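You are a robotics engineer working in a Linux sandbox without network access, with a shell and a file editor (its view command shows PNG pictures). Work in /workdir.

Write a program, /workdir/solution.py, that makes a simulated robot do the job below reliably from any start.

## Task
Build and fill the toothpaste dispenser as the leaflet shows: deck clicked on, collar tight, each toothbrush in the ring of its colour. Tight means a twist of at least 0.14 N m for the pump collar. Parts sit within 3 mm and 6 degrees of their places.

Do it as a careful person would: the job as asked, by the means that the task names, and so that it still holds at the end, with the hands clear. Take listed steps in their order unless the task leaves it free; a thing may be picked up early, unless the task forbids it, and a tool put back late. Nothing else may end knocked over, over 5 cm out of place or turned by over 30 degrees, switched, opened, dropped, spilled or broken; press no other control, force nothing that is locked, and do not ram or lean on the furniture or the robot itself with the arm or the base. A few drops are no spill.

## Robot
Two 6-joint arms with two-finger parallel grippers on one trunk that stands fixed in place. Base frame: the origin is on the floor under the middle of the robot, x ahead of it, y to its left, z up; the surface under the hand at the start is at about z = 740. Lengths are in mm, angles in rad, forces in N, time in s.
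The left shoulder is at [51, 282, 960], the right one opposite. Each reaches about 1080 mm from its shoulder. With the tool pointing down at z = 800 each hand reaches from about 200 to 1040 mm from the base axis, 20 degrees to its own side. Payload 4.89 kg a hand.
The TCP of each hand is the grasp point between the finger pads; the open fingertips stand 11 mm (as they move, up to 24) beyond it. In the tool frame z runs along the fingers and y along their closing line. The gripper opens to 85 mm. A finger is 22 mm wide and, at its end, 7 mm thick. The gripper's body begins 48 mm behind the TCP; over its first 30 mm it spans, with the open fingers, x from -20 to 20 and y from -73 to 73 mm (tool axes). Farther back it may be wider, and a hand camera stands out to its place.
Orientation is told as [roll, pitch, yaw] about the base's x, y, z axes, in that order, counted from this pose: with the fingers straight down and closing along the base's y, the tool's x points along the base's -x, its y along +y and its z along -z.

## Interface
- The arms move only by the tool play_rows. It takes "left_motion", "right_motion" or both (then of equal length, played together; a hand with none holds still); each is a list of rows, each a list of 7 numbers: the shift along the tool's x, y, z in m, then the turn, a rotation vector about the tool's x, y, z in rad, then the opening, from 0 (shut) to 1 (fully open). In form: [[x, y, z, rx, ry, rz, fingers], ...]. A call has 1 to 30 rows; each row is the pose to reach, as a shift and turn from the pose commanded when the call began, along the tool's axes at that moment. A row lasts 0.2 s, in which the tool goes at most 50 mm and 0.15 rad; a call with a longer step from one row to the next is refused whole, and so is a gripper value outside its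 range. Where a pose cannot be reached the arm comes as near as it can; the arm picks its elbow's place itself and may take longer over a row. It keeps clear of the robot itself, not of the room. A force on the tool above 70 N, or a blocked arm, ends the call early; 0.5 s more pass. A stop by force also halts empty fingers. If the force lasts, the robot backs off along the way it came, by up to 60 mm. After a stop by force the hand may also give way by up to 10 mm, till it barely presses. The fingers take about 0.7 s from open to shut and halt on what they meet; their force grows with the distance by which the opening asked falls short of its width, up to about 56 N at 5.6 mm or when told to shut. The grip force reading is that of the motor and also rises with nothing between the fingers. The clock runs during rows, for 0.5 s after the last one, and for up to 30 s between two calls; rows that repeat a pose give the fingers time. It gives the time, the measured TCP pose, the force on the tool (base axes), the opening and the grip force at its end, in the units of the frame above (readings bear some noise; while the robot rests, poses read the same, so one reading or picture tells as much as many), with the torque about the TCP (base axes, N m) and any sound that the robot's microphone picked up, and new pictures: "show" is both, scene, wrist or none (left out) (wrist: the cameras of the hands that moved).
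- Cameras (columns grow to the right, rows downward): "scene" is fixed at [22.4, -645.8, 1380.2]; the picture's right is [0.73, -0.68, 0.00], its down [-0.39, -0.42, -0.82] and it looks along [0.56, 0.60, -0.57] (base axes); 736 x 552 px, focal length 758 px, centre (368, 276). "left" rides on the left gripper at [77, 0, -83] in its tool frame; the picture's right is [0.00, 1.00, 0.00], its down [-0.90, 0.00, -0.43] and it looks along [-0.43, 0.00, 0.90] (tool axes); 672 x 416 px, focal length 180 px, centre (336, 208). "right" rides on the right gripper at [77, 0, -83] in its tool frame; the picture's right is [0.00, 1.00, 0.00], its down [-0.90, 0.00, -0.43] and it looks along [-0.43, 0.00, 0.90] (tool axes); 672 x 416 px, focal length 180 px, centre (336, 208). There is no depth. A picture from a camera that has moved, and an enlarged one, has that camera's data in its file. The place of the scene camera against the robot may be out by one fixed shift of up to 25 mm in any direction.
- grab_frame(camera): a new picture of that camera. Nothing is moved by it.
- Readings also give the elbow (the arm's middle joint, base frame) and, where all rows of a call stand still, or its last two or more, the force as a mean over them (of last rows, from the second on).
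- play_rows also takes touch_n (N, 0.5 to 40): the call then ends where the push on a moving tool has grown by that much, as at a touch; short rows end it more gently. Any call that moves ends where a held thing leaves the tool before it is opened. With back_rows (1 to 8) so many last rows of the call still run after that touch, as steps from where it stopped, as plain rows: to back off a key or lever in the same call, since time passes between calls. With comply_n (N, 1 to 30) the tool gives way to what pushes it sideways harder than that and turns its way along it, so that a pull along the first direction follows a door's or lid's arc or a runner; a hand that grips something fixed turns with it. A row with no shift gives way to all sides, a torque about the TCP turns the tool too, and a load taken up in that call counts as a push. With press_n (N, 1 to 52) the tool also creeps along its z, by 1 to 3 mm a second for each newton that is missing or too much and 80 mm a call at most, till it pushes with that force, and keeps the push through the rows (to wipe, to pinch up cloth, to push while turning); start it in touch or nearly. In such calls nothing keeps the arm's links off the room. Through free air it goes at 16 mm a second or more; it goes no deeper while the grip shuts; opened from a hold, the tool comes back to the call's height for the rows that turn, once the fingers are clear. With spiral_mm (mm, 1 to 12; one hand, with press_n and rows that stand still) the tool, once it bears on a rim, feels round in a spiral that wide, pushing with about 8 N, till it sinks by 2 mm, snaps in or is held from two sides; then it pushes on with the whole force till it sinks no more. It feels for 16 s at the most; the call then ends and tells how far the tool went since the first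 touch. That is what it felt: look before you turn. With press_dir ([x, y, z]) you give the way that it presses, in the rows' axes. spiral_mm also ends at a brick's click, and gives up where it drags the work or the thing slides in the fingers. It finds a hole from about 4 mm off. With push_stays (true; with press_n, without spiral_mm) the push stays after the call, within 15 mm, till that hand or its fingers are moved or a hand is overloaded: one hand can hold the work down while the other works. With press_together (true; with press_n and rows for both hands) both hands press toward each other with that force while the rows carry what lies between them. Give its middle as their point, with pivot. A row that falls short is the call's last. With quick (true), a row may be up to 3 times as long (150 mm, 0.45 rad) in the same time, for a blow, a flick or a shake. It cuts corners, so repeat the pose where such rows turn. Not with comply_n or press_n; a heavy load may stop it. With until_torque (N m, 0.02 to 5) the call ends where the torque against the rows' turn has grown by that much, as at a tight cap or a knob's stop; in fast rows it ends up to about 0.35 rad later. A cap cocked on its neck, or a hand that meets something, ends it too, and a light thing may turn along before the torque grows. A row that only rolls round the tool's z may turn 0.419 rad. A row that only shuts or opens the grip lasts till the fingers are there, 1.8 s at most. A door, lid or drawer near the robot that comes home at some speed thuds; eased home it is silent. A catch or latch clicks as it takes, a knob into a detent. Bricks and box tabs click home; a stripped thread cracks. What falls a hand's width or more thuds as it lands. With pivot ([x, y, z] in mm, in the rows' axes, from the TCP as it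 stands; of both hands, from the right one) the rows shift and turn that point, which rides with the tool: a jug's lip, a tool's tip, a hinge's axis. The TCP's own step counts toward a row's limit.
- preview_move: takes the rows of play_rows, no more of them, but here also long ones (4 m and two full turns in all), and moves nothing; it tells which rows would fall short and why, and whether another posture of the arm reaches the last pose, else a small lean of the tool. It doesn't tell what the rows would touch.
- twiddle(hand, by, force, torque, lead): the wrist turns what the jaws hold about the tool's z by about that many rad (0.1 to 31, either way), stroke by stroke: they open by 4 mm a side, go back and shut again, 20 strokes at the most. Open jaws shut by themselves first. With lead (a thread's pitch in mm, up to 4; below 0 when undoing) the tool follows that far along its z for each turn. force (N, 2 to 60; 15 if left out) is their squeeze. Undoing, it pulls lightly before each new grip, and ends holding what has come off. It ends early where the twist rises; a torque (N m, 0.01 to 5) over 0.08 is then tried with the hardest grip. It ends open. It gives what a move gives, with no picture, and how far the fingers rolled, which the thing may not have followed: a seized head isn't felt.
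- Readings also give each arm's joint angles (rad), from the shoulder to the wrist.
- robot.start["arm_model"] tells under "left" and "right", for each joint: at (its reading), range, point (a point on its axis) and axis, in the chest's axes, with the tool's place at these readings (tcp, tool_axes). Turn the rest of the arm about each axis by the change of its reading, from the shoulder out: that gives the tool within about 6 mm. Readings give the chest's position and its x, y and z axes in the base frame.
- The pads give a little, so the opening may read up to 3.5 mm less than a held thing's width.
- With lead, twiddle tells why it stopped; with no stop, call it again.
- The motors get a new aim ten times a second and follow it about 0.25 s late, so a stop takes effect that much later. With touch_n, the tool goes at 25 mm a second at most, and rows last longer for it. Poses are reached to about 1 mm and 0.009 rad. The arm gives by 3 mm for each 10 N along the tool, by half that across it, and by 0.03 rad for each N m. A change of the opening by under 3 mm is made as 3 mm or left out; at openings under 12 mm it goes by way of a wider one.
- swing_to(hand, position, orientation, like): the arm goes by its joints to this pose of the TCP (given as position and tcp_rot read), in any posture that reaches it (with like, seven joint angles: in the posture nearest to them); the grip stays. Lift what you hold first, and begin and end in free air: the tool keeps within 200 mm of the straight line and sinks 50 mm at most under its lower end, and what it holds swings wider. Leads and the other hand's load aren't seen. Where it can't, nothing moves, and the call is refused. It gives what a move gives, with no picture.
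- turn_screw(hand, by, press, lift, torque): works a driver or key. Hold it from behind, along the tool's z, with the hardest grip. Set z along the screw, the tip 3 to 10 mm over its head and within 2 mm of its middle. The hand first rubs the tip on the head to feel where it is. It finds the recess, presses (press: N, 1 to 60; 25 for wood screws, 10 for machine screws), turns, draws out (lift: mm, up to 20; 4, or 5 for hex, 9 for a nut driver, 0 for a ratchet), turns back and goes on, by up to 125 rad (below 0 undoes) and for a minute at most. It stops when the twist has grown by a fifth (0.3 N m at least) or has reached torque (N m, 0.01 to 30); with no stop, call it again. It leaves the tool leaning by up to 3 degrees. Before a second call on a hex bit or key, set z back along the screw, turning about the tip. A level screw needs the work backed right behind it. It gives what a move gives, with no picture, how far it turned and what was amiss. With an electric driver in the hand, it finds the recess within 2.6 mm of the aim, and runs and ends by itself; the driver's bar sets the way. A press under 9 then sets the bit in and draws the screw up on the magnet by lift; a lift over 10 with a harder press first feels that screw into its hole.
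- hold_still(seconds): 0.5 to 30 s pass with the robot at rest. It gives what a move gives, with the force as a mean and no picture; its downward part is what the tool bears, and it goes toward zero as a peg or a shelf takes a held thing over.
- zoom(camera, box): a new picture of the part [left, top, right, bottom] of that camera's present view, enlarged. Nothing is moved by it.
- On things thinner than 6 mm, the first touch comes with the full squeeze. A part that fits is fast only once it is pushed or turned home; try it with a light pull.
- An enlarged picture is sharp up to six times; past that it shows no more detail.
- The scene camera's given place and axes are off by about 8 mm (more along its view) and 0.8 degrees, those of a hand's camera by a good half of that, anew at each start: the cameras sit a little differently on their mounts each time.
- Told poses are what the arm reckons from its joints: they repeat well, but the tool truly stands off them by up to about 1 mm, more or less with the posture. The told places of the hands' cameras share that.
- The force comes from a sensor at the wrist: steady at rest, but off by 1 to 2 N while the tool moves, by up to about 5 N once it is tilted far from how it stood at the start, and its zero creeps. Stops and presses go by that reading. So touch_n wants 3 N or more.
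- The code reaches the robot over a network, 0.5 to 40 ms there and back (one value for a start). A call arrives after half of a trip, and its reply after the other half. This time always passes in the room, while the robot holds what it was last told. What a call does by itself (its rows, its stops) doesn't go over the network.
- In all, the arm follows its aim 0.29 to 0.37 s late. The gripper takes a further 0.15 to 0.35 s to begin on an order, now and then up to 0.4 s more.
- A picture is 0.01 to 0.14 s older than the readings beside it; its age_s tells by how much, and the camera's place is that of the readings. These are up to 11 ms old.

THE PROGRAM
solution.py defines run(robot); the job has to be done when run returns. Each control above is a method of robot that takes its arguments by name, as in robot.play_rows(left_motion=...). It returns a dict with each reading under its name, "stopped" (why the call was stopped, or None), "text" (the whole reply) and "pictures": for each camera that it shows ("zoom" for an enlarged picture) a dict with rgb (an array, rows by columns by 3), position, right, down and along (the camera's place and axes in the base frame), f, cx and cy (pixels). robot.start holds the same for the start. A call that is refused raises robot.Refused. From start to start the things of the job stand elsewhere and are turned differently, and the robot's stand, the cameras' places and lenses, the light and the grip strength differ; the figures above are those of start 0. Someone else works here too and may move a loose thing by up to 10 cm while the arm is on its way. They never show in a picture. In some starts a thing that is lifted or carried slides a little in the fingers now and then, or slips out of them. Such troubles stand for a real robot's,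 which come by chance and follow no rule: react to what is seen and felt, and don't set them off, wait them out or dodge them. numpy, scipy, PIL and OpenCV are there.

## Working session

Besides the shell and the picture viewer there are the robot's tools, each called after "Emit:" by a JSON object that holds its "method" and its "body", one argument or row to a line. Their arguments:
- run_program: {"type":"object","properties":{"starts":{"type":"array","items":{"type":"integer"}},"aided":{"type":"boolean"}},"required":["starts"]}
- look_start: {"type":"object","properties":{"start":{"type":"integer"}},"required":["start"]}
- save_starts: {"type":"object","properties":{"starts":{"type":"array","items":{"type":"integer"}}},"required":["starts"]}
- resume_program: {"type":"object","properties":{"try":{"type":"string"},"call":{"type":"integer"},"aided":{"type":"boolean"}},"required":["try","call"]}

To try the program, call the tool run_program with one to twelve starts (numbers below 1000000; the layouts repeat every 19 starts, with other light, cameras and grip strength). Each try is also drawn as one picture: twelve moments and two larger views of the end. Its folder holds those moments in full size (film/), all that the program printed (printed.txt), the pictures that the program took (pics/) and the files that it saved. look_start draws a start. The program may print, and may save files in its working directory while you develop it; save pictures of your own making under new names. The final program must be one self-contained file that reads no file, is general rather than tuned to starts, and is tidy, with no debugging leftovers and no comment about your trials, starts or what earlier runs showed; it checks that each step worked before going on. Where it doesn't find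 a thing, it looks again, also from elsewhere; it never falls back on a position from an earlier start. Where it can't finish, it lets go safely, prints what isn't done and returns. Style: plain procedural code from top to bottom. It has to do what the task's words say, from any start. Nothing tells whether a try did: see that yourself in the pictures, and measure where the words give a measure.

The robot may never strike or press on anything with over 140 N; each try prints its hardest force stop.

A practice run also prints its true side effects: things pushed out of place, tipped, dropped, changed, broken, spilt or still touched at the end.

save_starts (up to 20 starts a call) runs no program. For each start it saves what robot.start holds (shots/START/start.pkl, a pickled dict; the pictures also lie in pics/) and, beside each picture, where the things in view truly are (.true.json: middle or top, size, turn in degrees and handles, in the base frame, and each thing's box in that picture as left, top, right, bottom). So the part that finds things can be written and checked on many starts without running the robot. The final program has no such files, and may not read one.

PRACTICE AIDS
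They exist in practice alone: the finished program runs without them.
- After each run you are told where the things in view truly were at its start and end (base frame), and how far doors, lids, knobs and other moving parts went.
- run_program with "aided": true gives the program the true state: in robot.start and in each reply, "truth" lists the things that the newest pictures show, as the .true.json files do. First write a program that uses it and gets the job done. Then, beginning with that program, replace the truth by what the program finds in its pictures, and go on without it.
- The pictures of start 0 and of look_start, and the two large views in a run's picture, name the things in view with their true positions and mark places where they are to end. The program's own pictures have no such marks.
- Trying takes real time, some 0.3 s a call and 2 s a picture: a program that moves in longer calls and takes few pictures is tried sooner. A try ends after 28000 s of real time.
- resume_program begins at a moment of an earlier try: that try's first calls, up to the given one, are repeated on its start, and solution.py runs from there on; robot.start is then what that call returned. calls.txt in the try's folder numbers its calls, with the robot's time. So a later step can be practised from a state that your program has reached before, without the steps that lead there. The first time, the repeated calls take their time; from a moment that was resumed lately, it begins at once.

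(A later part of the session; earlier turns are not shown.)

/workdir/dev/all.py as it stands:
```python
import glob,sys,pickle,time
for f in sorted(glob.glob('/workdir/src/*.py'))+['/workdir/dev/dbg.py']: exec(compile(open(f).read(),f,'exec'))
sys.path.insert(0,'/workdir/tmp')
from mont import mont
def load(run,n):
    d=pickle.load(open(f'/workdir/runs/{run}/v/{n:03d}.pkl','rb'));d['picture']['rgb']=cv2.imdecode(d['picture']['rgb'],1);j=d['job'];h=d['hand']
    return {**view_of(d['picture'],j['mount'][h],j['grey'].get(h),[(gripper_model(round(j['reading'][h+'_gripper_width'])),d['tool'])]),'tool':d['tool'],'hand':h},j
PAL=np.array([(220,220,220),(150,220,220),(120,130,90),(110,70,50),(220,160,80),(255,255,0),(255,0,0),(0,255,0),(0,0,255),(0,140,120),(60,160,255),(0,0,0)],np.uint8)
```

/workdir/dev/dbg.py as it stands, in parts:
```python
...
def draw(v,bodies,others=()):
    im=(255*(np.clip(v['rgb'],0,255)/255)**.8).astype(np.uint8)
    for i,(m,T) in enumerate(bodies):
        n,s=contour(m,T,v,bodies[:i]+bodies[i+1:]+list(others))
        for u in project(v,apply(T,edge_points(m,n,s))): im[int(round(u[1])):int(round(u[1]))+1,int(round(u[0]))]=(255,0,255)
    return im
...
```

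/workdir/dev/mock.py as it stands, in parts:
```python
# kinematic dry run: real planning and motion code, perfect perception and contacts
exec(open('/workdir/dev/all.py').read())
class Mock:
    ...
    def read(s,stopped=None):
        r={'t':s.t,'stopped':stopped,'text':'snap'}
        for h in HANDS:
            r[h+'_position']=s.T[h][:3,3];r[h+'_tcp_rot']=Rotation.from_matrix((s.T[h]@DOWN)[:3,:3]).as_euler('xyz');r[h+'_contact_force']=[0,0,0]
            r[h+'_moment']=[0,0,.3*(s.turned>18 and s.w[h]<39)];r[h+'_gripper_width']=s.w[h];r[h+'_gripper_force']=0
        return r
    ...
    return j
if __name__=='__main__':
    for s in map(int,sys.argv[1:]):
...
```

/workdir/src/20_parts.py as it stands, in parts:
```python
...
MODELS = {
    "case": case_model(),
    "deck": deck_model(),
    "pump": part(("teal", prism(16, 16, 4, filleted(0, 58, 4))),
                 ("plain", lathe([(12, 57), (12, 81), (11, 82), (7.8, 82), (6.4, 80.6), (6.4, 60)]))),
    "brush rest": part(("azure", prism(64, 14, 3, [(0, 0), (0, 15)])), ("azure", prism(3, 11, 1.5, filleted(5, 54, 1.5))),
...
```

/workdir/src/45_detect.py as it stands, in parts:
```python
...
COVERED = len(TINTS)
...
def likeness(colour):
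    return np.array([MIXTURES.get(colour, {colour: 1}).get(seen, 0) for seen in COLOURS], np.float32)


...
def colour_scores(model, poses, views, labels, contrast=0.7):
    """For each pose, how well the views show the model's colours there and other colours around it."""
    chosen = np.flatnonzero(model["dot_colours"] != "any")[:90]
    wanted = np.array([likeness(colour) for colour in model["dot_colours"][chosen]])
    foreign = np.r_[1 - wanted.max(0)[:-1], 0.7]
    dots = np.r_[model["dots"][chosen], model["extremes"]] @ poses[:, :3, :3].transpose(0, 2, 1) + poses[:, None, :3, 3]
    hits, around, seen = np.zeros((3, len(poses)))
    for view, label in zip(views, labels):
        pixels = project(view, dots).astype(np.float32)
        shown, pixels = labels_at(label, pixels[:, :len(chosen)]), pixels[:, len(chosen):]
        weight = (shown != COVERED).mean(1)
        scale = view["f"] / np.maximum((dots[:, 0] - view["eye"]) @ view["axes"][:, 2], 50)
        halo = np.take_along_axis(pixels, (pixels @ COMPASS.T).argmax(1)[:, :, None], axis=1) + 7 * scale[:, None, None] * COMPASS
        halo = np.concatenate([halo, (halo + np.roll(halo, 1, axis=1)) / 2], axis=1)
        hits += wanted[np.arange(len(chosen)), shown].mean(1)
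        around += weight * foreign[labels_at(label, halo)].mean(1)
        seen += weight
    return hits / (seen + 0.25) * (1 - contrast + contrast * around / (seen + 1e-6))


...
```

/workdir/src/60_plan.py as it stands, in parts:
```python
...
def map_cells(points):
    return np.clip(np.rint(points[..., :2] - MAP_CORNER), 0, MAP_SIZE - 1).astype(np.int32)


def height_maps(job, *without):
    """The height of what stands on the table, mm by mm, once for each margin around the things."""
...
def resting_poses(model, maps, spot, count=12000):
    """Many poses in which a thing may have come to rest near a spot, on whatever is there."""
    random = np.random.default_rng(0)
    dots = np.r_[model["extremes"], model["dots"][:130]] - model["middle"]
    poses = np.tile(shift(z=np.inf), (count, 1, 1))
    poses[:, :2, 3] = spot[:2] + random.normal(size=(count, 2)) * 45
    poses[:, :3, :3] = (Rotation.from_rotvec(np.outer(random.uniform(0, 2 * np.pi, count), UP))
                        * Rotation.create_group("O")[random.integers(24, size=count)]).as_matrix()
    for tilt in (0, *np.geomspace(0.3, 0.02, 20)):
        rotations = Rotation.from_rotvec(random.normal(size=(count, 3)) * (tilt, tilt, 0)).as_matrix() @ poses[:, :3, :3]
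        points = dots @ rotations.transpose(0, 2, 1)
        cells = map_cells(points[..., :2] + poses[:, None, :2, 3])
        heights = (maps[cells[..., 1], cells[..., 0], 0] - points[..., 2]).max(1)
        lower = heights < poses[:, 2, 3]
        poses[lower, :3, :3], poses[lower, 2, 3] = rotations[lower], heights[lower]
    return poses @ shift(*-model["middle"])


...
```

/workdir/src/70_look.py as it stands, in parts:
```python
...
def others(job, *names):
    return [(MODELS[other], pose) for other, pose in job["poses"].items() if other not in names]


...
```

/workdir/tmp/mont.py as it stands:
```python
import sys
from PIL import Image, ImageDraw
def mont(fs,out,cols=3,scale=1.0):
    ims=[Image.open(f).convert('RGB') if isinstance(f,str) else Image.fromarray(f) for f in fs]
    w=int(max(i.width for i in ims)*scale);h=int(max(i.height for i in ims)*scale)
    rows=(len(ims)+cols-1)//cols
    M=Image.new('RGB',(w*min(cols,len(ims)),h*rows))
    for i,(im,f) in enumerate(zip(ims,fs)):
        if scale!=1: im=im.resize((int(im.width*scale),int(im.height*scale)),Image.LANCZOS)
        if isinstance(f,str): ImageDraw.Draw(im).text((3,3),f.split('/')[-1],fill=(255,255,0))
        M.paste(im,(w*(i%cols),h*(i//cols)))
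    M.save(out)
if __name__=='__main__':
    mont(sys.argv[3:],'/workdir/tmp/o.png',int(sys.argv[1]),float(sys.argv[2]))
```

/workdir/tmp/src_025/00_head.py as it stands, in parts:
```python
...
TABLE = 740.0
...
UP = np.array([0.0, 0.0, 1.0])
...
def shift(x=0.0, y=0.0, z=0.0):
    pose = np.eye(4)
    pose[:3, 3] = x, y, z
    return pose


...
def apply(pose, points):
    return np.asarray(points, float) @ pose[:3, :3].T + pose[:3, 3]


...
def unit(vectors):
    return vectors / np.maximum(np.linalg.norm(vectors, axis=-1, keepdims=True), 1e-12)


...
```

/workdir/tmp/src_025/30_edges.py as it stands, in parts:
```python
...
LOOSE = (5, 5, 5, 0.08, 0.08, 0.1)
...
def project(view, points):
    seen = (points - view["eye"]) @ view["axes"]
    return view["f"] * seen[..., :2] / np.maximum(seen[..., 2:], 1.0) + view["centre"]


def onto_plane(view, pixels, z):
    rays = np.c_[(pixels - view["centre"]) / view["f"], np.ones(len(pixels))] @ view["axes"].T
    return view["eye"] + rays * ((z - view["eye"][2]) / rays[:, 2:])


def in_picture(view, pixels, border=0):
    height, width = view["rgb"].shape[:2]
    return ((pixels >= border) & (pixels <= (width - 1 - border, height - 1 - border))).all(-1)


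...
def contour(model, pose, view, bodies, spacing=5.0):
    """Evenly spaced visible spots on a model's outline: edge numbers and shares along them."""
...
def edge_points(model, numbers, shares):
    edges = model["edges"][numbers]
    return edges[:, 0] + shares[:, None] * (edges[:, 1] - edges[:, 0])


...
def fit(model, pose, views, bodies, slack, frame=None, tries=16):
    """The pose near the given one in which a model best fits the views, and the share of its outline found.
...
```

View /workdir/tmp/o.png

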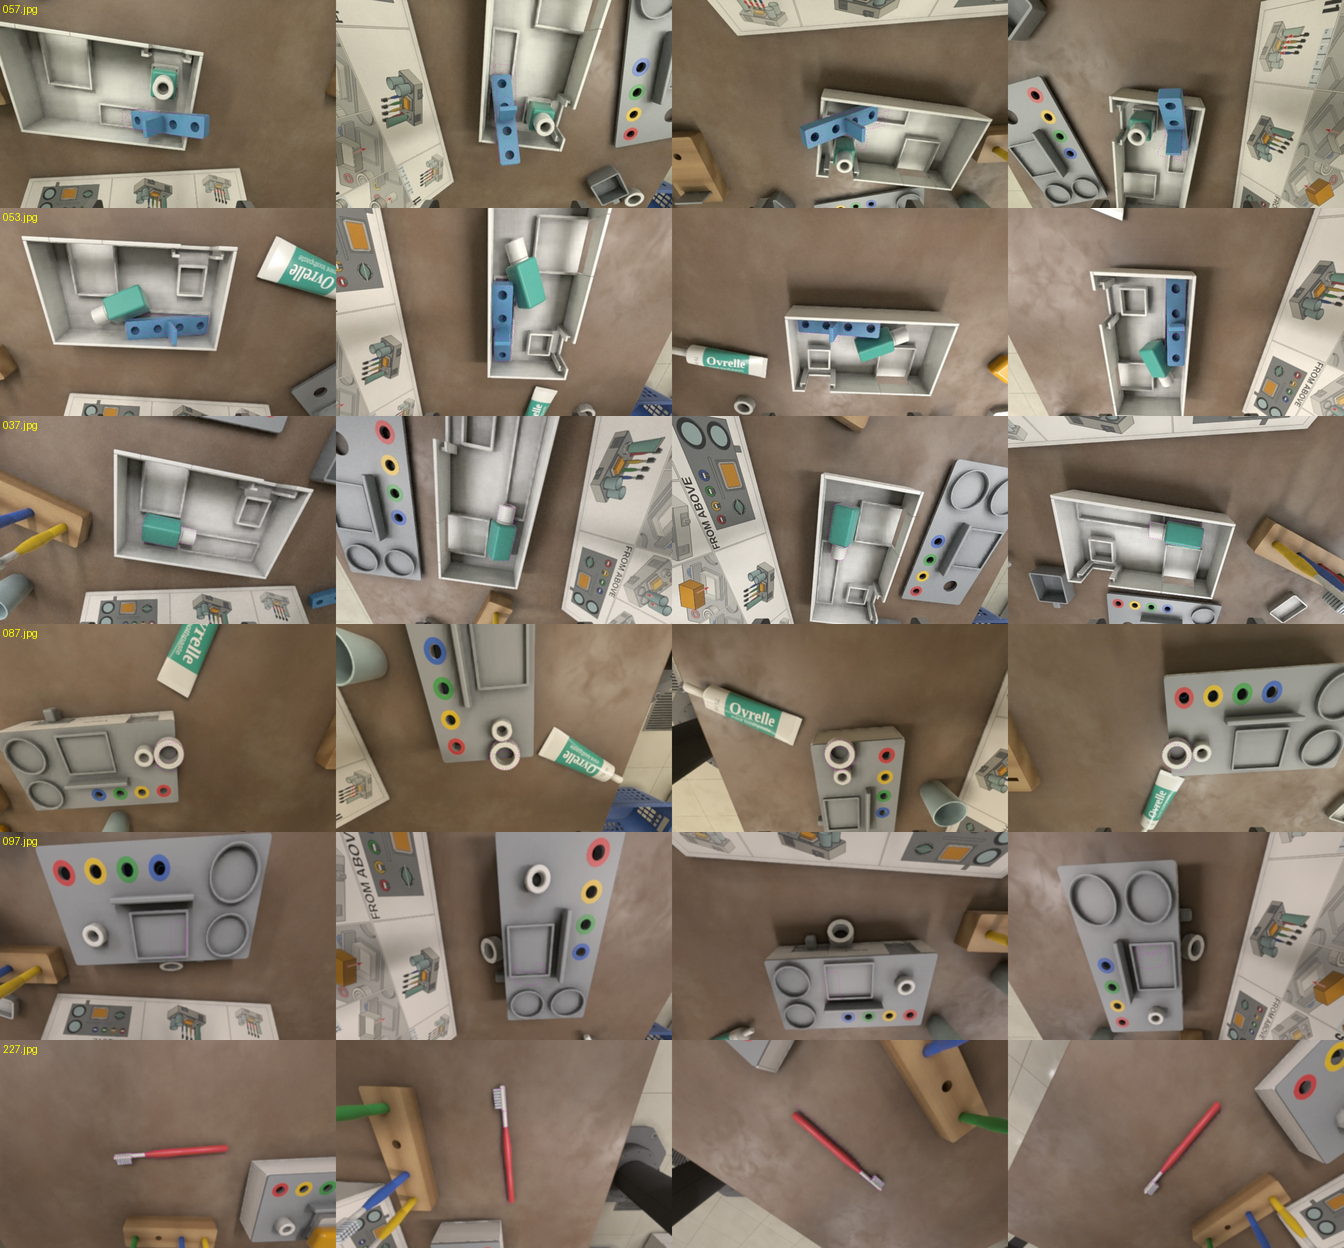

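```bash
cd /workdir && cp -r src tmp/src_026 && cat > src/65_search.py <<'E'
# ---------------------------------------------------------------- finding a part that has fallen

COURSES = 12
QUARTER_TURNS = Rotation.create_group("O")


@functools.cache
def aspects(name):
    """Directions from which a part may be seen and, for each, short pieces of its outline and the outline's length."""
    model, pieces, lengths = MODELS[name], [], []
    slopes = np.arccos(np.linspace(-1, 1, 500))
    cameras = Rotation.from_euler("yz", np.c_[slopes, 2.4 * np.arange(500)]).as_matrix()
    for axes in cameras:
        view = {"eye": model["middle"] - 270 * axes[:, 2], "axes": axes, "f": 270, "centre": 250,
                "rgb": np.empty((500, 500)), "bodies": []}
        numbers, shares = contour(model, np.eye(4), view, [], 1.5)
        points = edge_points(model, numbers, shares) - model["middle"]
        along = unit(model["edges"][numbers, 1] - model["edges"][numbers, 0])
        chosen = np.linspace(0, len(numbers) - 1, 50).astype(int)
        pieces.append(np.r_[points[chosen], (points + along)[chosen]])
        lengths.append(len(numbers))
    return cameras[:, :, 2], np.array(pieces), np.array(lengths) / np.mean(lengths)


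def skyline(view, maps):
    """For each pixel the height at which its ray meets the table or a known thing."""
    pixels, levels = np.argwhere(view["labels"] >= 0)[:, ::-1], np.full(view["labels"].shape, TABLE - 1)
    feet, tops = onto_plane(view, pixels, TABLE), onto_plane(view, pixels, TABLE + 1)
    for height in range(2, 150, 2):
        cells = map_cells(feet + height * (tops - feet))
        levels.flat[maps[cells[:, 1], cells[:, 0], 0] > TABLE + height] = TABLE + height
    return np.where(view["labels"] == COVERED, np.inf, levels)


def clue_distances(view, colours, known):
    """How far each pixel is from an edge of each course that no known thing explains, and from each of the colours."""
    edges = cv2.Canny(view["rgb"].astype(np.uint8), 25, 50, L2gradient=True)
    for model, pose in known:
        for pixel in project(view, apply(pose, edge_points(model, *contour(model, pose, view, known, 2)))):
            cv2.circle(edges, np.rint(pixel).astype(int), 2, 0, -1)
    slopes = cv2.Sobel(view["rgb"], -1, 1, 0) + 1j * cv2.Sobel(view["rgb"], -1, 0, 1)
    doubled = np.angle(-(slopes ** 2).sum(2))
    masks = [(edges > 0) & (np.cos(doubled - 2 * np.pi * k / COURSES) > 0.8) for k in range(COURSES)]
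    masks += [likeness(colour)[view["labels"]] > 0 for colour in colours]
    return np.dstack([cv2.distanceTransform((~mask).astype(np.uint8), cv2.DIST_L2, 3).clip(0, 999) for mask in masks])


def clue_scores(name, places, rotations, views, spread):
    """How well edges and colours lie within about spread mm of where they would, with the part's middle at each place."""
    model, (directions, pieces, lengths) = MODELS[name], aspects(name)
    colours = COURSES + np.unique(model["dot_colours"], return_inverse=True)[1][:40]
    edges, hits, seen = np.zeros((3, len(places)))
    for view in views:
        rays = places - view["eye"]
        aspect = ((rays[:, None] @ rotations)[:, 0] @ directions.T).argmax(1)
        points = np.concatenate([pieces[aspect], np.tile(model["dots"][:40] - model["middle"], (len(places), 1, 1))], axis=1)
        points = points @ rotations.transpose(0, 2, 1) + places[:, None]
        starts, ends, dots = np.split(project(view, points), (50, 100), axis=1)
        courses = np.rint(np.arctan2(*(ends - starts).T[::-1]).T * COURSES / np.pi).astype(int) % COURSES
        pixels = np.concatenate([starts, dots], axis=1)
        columns, rows = np.moveaxis(np.rint(pixels * in_picture(view, pixels)[..., None]).astype(int), -1, 0)
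        shown = in_picture(view, pixels) & (points[:, 50:, 2] > view["skyline"][rows, columns] - 2)
        gaps = view["clues"][rows, columns, np.c_[courses, np.tile(colours, (len(places), 1))]]
        near = 1 / (1 + (gaps * (rays @ view["axes"][:, 2:]) / view["f"] / spread) ** 2)
        edges += lengths[aspect] * (shown * (near - 0.3))[:, :50].mean(1)
        hits += (shown * near)[:, 50:].sum(1)
        seen += shown[:, 50:].sum(1)
    return (edges / len(views) + 0.1) * (hits / (seen + 2)) ** 2


def scattered(model, maps, spot, random, count=30000):
    """Places of its middle and rotations with which a thing lies on whatever is near a spot."""
    places = spot + random.normal(size=(count, 3)) * 50
    tilts = random.normal(size=(count, 3)) * (0.4, 0.4, 0) * random.integers(2, size=(count, 1))
    rotations = (Rotation.from_rotvec(tilts) * Rotation.from_rotvec(np.outer(random.uniform(0, 2 * np.pi, count), UP))
                 * QUARTER_TURNS[random.integers(24, size=count)]).as_matrix()
    points = (np.r_[model["extremes"], model["dots"][:60]] - model["middle"]) @ rotations.transpose(0, 2, 1)
    cells = map_cells(points * random.uniform(0.5, 1, (count, 1, 1)) + places[:, None])
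    places[:, 2] = (maps[cells[..., 1], cells[..., 0], 0] - points[..., 2]).max(1)
    return places, rotations


def varied(places, rotations, size, spread, random, count=70):
    """Each place and rotation, followed by some that are a little off it, rolled or turned over."""
    scales = np.tile(np.linspace(0, spread, count), len(places))[:, None]
    lots = np.where(scales > 0, random.random(scales.shape), 1)
    own = Rotation.from_rotvec((lots < 0.15) * QUARTER_TURNS[random.integers(24, size=len(lots))].as_rotvec()
                               + (abs(lots - 0.5) < 0.1) * random.normal(size=scales.shape) * UP)
    tilts = Rotation.from_rotvec(random.normal(size=(len(scales), 3)) * scales * 2.5 / size)
    return (np.repeat(places, count, axis=0) + random.normal(size=(len(scales), 3)) * scales,
            tilts.as_matrix() @ np.repeat(rotations, count, axis=0) @ own.as_matrix())


def locate(name, spot, views, known, maps):
    """The best supported pose of a part that lies in any way near a spot, and its support (0 to 1)."""
    model, random = MODELS[name], np.random.default_rng(0)
    views = [{**view, "skyline": skyline(view, maps), "clues": clue_distances(view, np.unique(model["dot_colours"]), known)}
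             for view in views]
    places, rotations = scattered(model, maps, spot, random)
    for spread in np.geomspace(7, 0.8, 22):
        order = np.argsort(-clue_scores(name, places, rotations, views, spread))
        niches = np.rint(np.c_[places / 12, rotations[:, :, 2]][order] + random.random(6))
        best = order[np.sort(np.unique(niches, axis=0, return_index=True)[1])[:int(20 * spread)]]
        places, rotations = varied(places[best], rotations[best], np.ptp(model["corners"], axis=0).max(), spread, random)
    poses = np.tile(np.eye(4), (len(best), 1, 1))
    poses[:, :3] = np.dstack([rotations, places])[::len(places) // len(best)]
    global DBG; DBG=clue_scores(name, places[::70], rotations[::70], views, 0.8)  # DEBUG
    pose, found = fit(model, poses[0] @ shift(*-model["middle"]), views, known, LOOSE, tries=2)
    return pose, found


E
cat > tmp/b1.py <<'E'
exec(open('/workdir/dev/all.py').read())
import re
def searches(run):
    for l in open(f'/workdir/runs/{run}/log.txt'):
        m=re.search(r'search#(\d+) (\d) ([a-z ]+) ([\d.]+) spot \[(.*?)\] middle \[(.*?)\]',l)
        if m: yield int(m[1]),int(m[2]),m[3],float(m[4]),np.array(m[5].split(),float),np.array(m[6].split(),float)
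def case(a):
    s,n=a.split(':');run=s if '_' in s else '026_start'+s
    return (run,)+next(x for x in searches(run) if x[0]==int(n))
def crop(v,name,pose,oth):
    im=draw(v,[(MODELS[name],pose)],oth);p=project(v,apply(pose,MODELS[name]['extremes']));c=p.mean(0);h=max(np.ptp(p,axis=0).max()*.65,75)
    return cv2.resize(cv2.getRectSubPix(im,(2*int(h)+1,)*2,tuple(map(float,c.round()))),(220,220),interpolation=cv2.INTER_LINEAR)
if __name__=='__main__':
  _os.makedirs('/workdir/tmp/b',exist_ok=True)
  for a in sys.argv[1:]:
    run,n,k,name,old,spot,mid=case(a);L=[load(run,i) for i in range(n-k+1,n+1)];views=[x[0] for x in L];job=L[-1][1];t=time.time()
    oth=others(job,*job['lost']);pose,sup=locate(name,np.r_[spot,800],views,oth,height_maps(job,*job['lost']))
    print(a,name,'old',old,'new %.2f'%sup,'clue %.2f'%DBG[0],apply(pose,MODELS[name]['middle']).round(),'up',pose[2,:3],'%.0fs'%(time.time()-t),flush=True)
    im=np.hstack([crop(v,name,pose,oth) for v in (views*2)[:3:2]]);cv2.putText(im,f'{a} {sup:.2f}',(3,15),0,.5,(255,255,0),1);cv2.imwrite(f'/workdir/tmp/b/{a}.png',im[...,::-1])
E
export OMP_NUM_THREADS=1; (python3 tmp/b1.py 10:57 11:53 15:37 17:87 13:97 13:227 > tmp/a.txt 2>&1 &  python3 tmp/b1.py 10:119 11:33 13:153 18:126 12:98 14:268 > tmp/b.txt 2>&1; wait); cat tmp/a.txt tmp/b.txt
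```

```text
10:57 brush rest old 0.09 new 0.56 clue 0.48 [690. -23. 806.] up [-0.58  0.13  0.8 ] 11s
11:53 brush rest old 0.15 new 0.50 clue 0.42 [803.  47. 783.] up [-0.21  0.04  0.98] 11s
15:37 pump old 0.21 new 0.36 clue 0.33 [765. -97. 767.] up [-0.39 -0.92  0.02] 11s
17:87 collar old 0.15 new 0.47 clue 0.64 [634. 171. 817.] up [ 0.01 -0.    1.  ] 10s
13:97 collar old 0.16 new 0.49 clue 0.56 [807. -21. 760.] up [0.63 0.33 0.7 ] 10s
13:227 red brush old 0.13 new 0.44 clue 0.58 [ 654. -295.  747.] up [0.97 0.23 0.02] 11s
10:119 deck old 0.16 new 0.58 clue 0.70 [536. -76. 785.] up [0.02 0.51 0.86] 13s
11:33 pump old 0.18 new 0.49 clue 0.48 [773. -26. 767.] up [-0.48 -0.88  0.04] 10s
13:153 soap old 0.11 new 0.45 clue 0.34 [761. -48. 836.] up [ 0.02  0.09 -1.  ] 11s
18:126 soap holder old 0.47 new 0.57 clue 0.61 [579. -41. 822.] up [-0.  0.  1.] 10s
12:98 drawer old 0.3 new 0.57 clue 0.84 [594. -86. 754.] up [-0.01 -0.    1.  ] 10s
14:268 green brush old 0.14 new 0.32 clue 0.41 [ 432. -206.  748.] up [ 0.03 -1.    0.01] 10s
```

```bash
cd /workdir && export OMP_NUM_THREADS=1; L=$(for s in 10 11 12 13 14 15 17 18; do grep -o 'search#[0-9]*' runs/026_start$s/log.txt | sed "s/search#/$s:/"; done | grep -vE '^11:(57|81|99|103|115|127|135|139|151|163)$'); echo $L > tmp/all_searches.txt; echo $L | wc -w; (python3 tmp/b1.py $(echo "$L" | awk 'NR%2') > tmp/a.txt 2>&1 &  python3 tmp/b1.py $(echo "$L" | awk 'NR%2==0') > tmp/b.txt 2>&1; wait); cat tmp/a.txt tmp/b.txt | sort -t: -k1,1n -k2,2n | sed 's/  */ /g; s/ up .*\(-\?[01]\.[0-9]*\) *\].*/ up \1/'
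```

```text
85
10:33 pump old 0.45 new 0.53 clue 0.56 [591. 69. 757.] up 0.02
10:57 brush rest old 0.09 new 0.56 clue 0.48 [690. -23. 806.] up 0.8
10:61 brush rest old 0.08 new 0.54 clue 0.52 [690. -23. 806.] up 0.8
10:73 brush rest old 0.14 new 0.49 clue 0.55 [689. -23. 806.] up 0.8
10:85 brush rest old 0.3 new 0.48 clue 0.46 [689. -23. 806.] up 0.8
10:95 paddle old 0.48 new 0.52 clue 0.57 [486. 132. 770.] up 0.02
10:119 deck old 0.16 new 0.58 clue 0.70 [536. -76. 785.] up 0.86
10:123 deck old 0.09 new 0.56 clue 0.61 [536. -76. 785.] up 0.86
10:135 deck old 0.14 new 0.48 clue 0.61 [535. -76. 785.] up 0.86
10:147 deck old 0.15 new 0.48 clue 0.62 [535. -77. 785.] up 0.86
10:156 collar old 0.55 new 0.59 clue 0.77 [448. 224. 750.] up 1.
11:33 pump old 0.18 new 0.49 clue 0.48 [773. -26. 767.] up 0.04
11:37 pump old 0.32 new 0.55 clue 0.49 [773. -26. 767.] up 0.05
11:53 brush rest old 0.15 new 0.50 clue 0.42 [803. 47. 783.] up 0.98
11:69 brush rest old 0.15 new 0.50 clue 0.45 [803. 47. 784.] up 0.98
11:91 paddle old 0.32 new 0.42 clue 0.46 [742. 39. 761.] up 0.22
12:33 pump old 0.35 new 0.57 clue 0.28 [751. 65. 781.] up 1.
12:51 brush rest old 0.45 new 0.54 clue 0.59 [810. 30. 829.] up 1.
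12:70 paddle old 0.48 new 0.52 clue 0.66 [656. 84. 743.] up 0.01
12:88 drawer old 0.36 new 0.62 clue 0.73 [556. -25. 754.] up 1.
12:98 drawer old 0.3 new 0.57 clue 0.84 [594. -86. 754.] up 1.
12:133 deck old 0.08 new 0.47 clue 0.54 [637. -33. 784.] up 0.84
12:137 deck old 0.14 new 0.53 clue 0.63 [637. -33. 784.] up 0.84
12:149 deck old 0.1 new 0.58 clue 0.66 [638. -33. 785.] up 0.83
12:161 deck old 0.15 new 0.53 clue 0.63 [638. -33. 785.] up 0.83
12:169 deck old 0.08 new 0.48 clue 0.56 [637. -33. 784.] up 0.84
12:173 deck old 0.12 new 0.50 clue 0.57 [637. -33. 784.] up 0.84
12:185 deck old 0.13 new 0.54 clue 0.65 [638. -33. 785.] up 0.83
12:197 deck old 0.14 new 0.57 clue 0.64 [638. -33. 785.] up 0.83
13:93 collar old 0.18 new 0.45 clue 0.57 [807. -21. 760.] up 0.7
13:97 collar old 0.16 new 0.49 clue 0.56 [807. -21. 760.] up 0.7
13:109 collar old 0.15 new 0.44 clue 0.53 [807. -22. 761.] up 0.7
13:120 collar old 0.15 new 0.44 clue 0.53 [807. -21. 761.] up 0.7
13:129 soap holder old 0.32 new 0.57 clue 0.53 [846. -89. 749.] up 1.
13:153 soap old 0.11 new 0.45 clue 0.34 [761. -48. 836.] up 1.
13:165 soap old 0.01 new 0.00 clue 0.07 [600. 398. 748.] up 0.67
13:182 first beaker old 0.04 new 0.18 clue 0.12 [743. 30. 828.] up 0.14
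13:208 second beaker old 0.46 new 0.48 clue 0.59 [870. 234. 765.] up 0.06
13:227 red brush old 0.13 new 0.44 clue 0.58 [ 654. -295. 747.] up 0.02
13:231 red brush old 0.05 new 0.39 clue 0.47 [ 655. -295. 747.] up 0.01
13:243 red brush old 0.24 new 0.47 clue 0.55 [ 654. -295. 746.] up 0.02
13:255 red brush old 0.22 new 0.47 clue 0.54 [ 654. -295. 747.] up 0.02
14:91 collar old 0.63 new 0.65 clue 0.80 [676. -56. 816.] up 1.
14:118 soap holder old 0.57 new 0.61 clue 0.55 [665. -81. 828.] up 0.92
14:165 first beaker old 0.04 new 0.14 clue 0.10 [640. 16. 793.] up 0.7
14:169 first beaker old 0.08 new 0.17 clue 0.29 [ 902. -286. 888.] up 0.02
14:189 first beaker old 0.08 new 0.12 clue 0.27 [ 901. -287. 886.] up 0.01
14:199 second beaker old 0.48 new 0.51 clue 0.53 [690. 256. 765.] up 0.07
14:218 red brush old 0.25 new 0.52 clue 0.61 [ 545. -330. 746.] up 0.01
14:222 red brush old 0.03 new 0.31 clue 0.42 [ 548. -330. 749.] up 0.01
14:234 red brush old 0.27 new 0.51 clue 0.60 [ 545. -330. 743.] up 0.02
14:268 green brush old 0.14 new 0.32 clue 0.41 [ 432. -206. 748.] up 0.01
14:272 green brush old 0.03 new 0.33 clue 0.33 [ 431. -208. 744.] up 0.01
14:284 green brush old 0.17 new 0.33 clue 0.40 [ 431. -206. 749.] up 0.01
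14:296 green brush old 0.26 new 0.33 clue 0.41 [ 431. -206. 750.] up 0.01
15:33 pump old 0.08 new 0.45 clue 0.34 [764. -97. 765.] up 0.01
15:37 pump old 0.21 new 0.36 clue 0.33 [765. -97. 767.] up 0.02
15:49 pump old 0.16 new 0.38 clue 0.37 [765. -97. 767.] up 0.02
15:61 pump old 0.29 new 0.33 clue 0.39 [765. -98. 765.] up 0.07
15:108 paddle old 0.48 new 0.51 clue 0.70 [745. 161. 743.] up 0.02
15:190 yellow brush old 0.48 new 0.52 clue 0.60 [813. 250. 746.] up 0.01
17:87 collar old 0.15 new 0.47 clue 0.64 [634. 171. 817.] up 1.
17:91 collar old 0.13 new 0.13 clue 0.12 [468. 219. 766.] up 0.24
17:111 collar old 0.14 new 0.15 clue 0.12 [469. 218. 770.] up 0.21
17:121 soap holder old 0.63 new 0.68 clue 0.51 [523. -7. 748.] up 1.
17:146 second beaker old 0.4 new 0.47 clue 0.47 [ 659. -271. 765.] up 0.06
17:165 red brush old 0.24 new 0.49 clue 0.60 [529. 102. 747.] up 0.
17:169 red brush old 0.04 new 0.11 clue 0.12 [643. 21. 985.] up 0.2
17:181 red brush old 0.23 new 0.49 clue 0.61 [529. 102. 747.] up 0.01
17:193 red brush old 0.22 new 0.50 clue 0.61 [529. 102. 747.] up 0.01
17:206 green brush old 0.14 new 0.51 clue 0.54 [852. 137. 746.] up 0.01
17:208 green brush old 0.04 new 0.33 clue 0.39 [851. 140. 749.] up 0.02
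18:95 collar old 0.55 new 0.62 clue 0.80 [706. 96. 750.] up 1.
18:126 soap holder old 0.47 new 0.57 clue 0.61 [579. -41. 822.] up 1.
18:1302 first beaker old 0.38 new 0.46 clue 0.40 [ 638. -225. 765.] up 0.06
18:1310 soap old 0.4 new 0.48 clue 0.50 [ 577. -194. 753.] up 0.99
18:1342 second beaker old 0.45 new 0.49 clue 0.53 [ 466. -357. 765.] up 0.07
18:1379 red brush old 0.06 new 0.41 clue 0.44 [711. -57. 788.] up 0.48
18:1383 red brush old 0.16 new 0.37 clue 0.43 [714. -56. 791.] up 0.48
18:1395 red brush old 0.09 new 0.36 clue 0.45 [714. -59. 789.] up 0.49
18:1407 red brush old 0.17 new 0.38 clue 0.38 [715. -58. 791.] up 0.48
18:1422 green brush old 0.18 new 0.38 clue 0.53 [486. -63. 747.] up 0.04
18:1426 green brush old 0.03 new 0.06 clue 0.26 [ 566. 6. 1062.] up 0.86
18:1438 green brush old 0.09 new 0.47 clue 0.55 [486. -63. 747.] up 0.04bash:  7433 Killed                     python3 tmp/b1.py $(echo "$L" | awk 'NR%2') > tmp/a.txt 2>&1
```

```bash
cd /workdir && free -m; cat /sys/fs/cgroup/memory.max 2>/dev/null; df -h /workdir /tmp | cat; du -sh runs; export OMP_NUM_THREADS=1; python3 - <<'E'
import subprocess,resource
subprocess.run('python3 tmp/b1.py 18:1450 18:1438',shell=True);print(resource.getrusage(resource.RUSAGE_CHILDREN).ru_maxrss/1e3)
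E
cd tmp/b; python3 ../mont.py 3 1 10:95.png 11:91.png 13:227.png 14:268.png 14:234.png 17:165.png 17:206.png 18:1379.png 18:1422.png 15:190.png 15:37.png 13:97.png
```

```text
               total        used        free      shared  buff/cache   available
Mem:            3984         239        3844          13          51        3745
Swap:              0           0           0
Filesystem      Size  Used Avail Use% Mounted on
/dev/vda        252G  5.3G   76G   7% /
/dev/vda        252G  5.3G   76G   7% /
3.8G	runs
18:1450 green brush old 0.15 new 0.38 clue 0.53 [486. -63. 753.] up [-0.2  -0.98  0.04] 10s
18:1438 green brush old 0.09 new 0.47 clue 0.55 [486. -63. 747.] up [-0.03  1.    0.04] 10s
877.796
```

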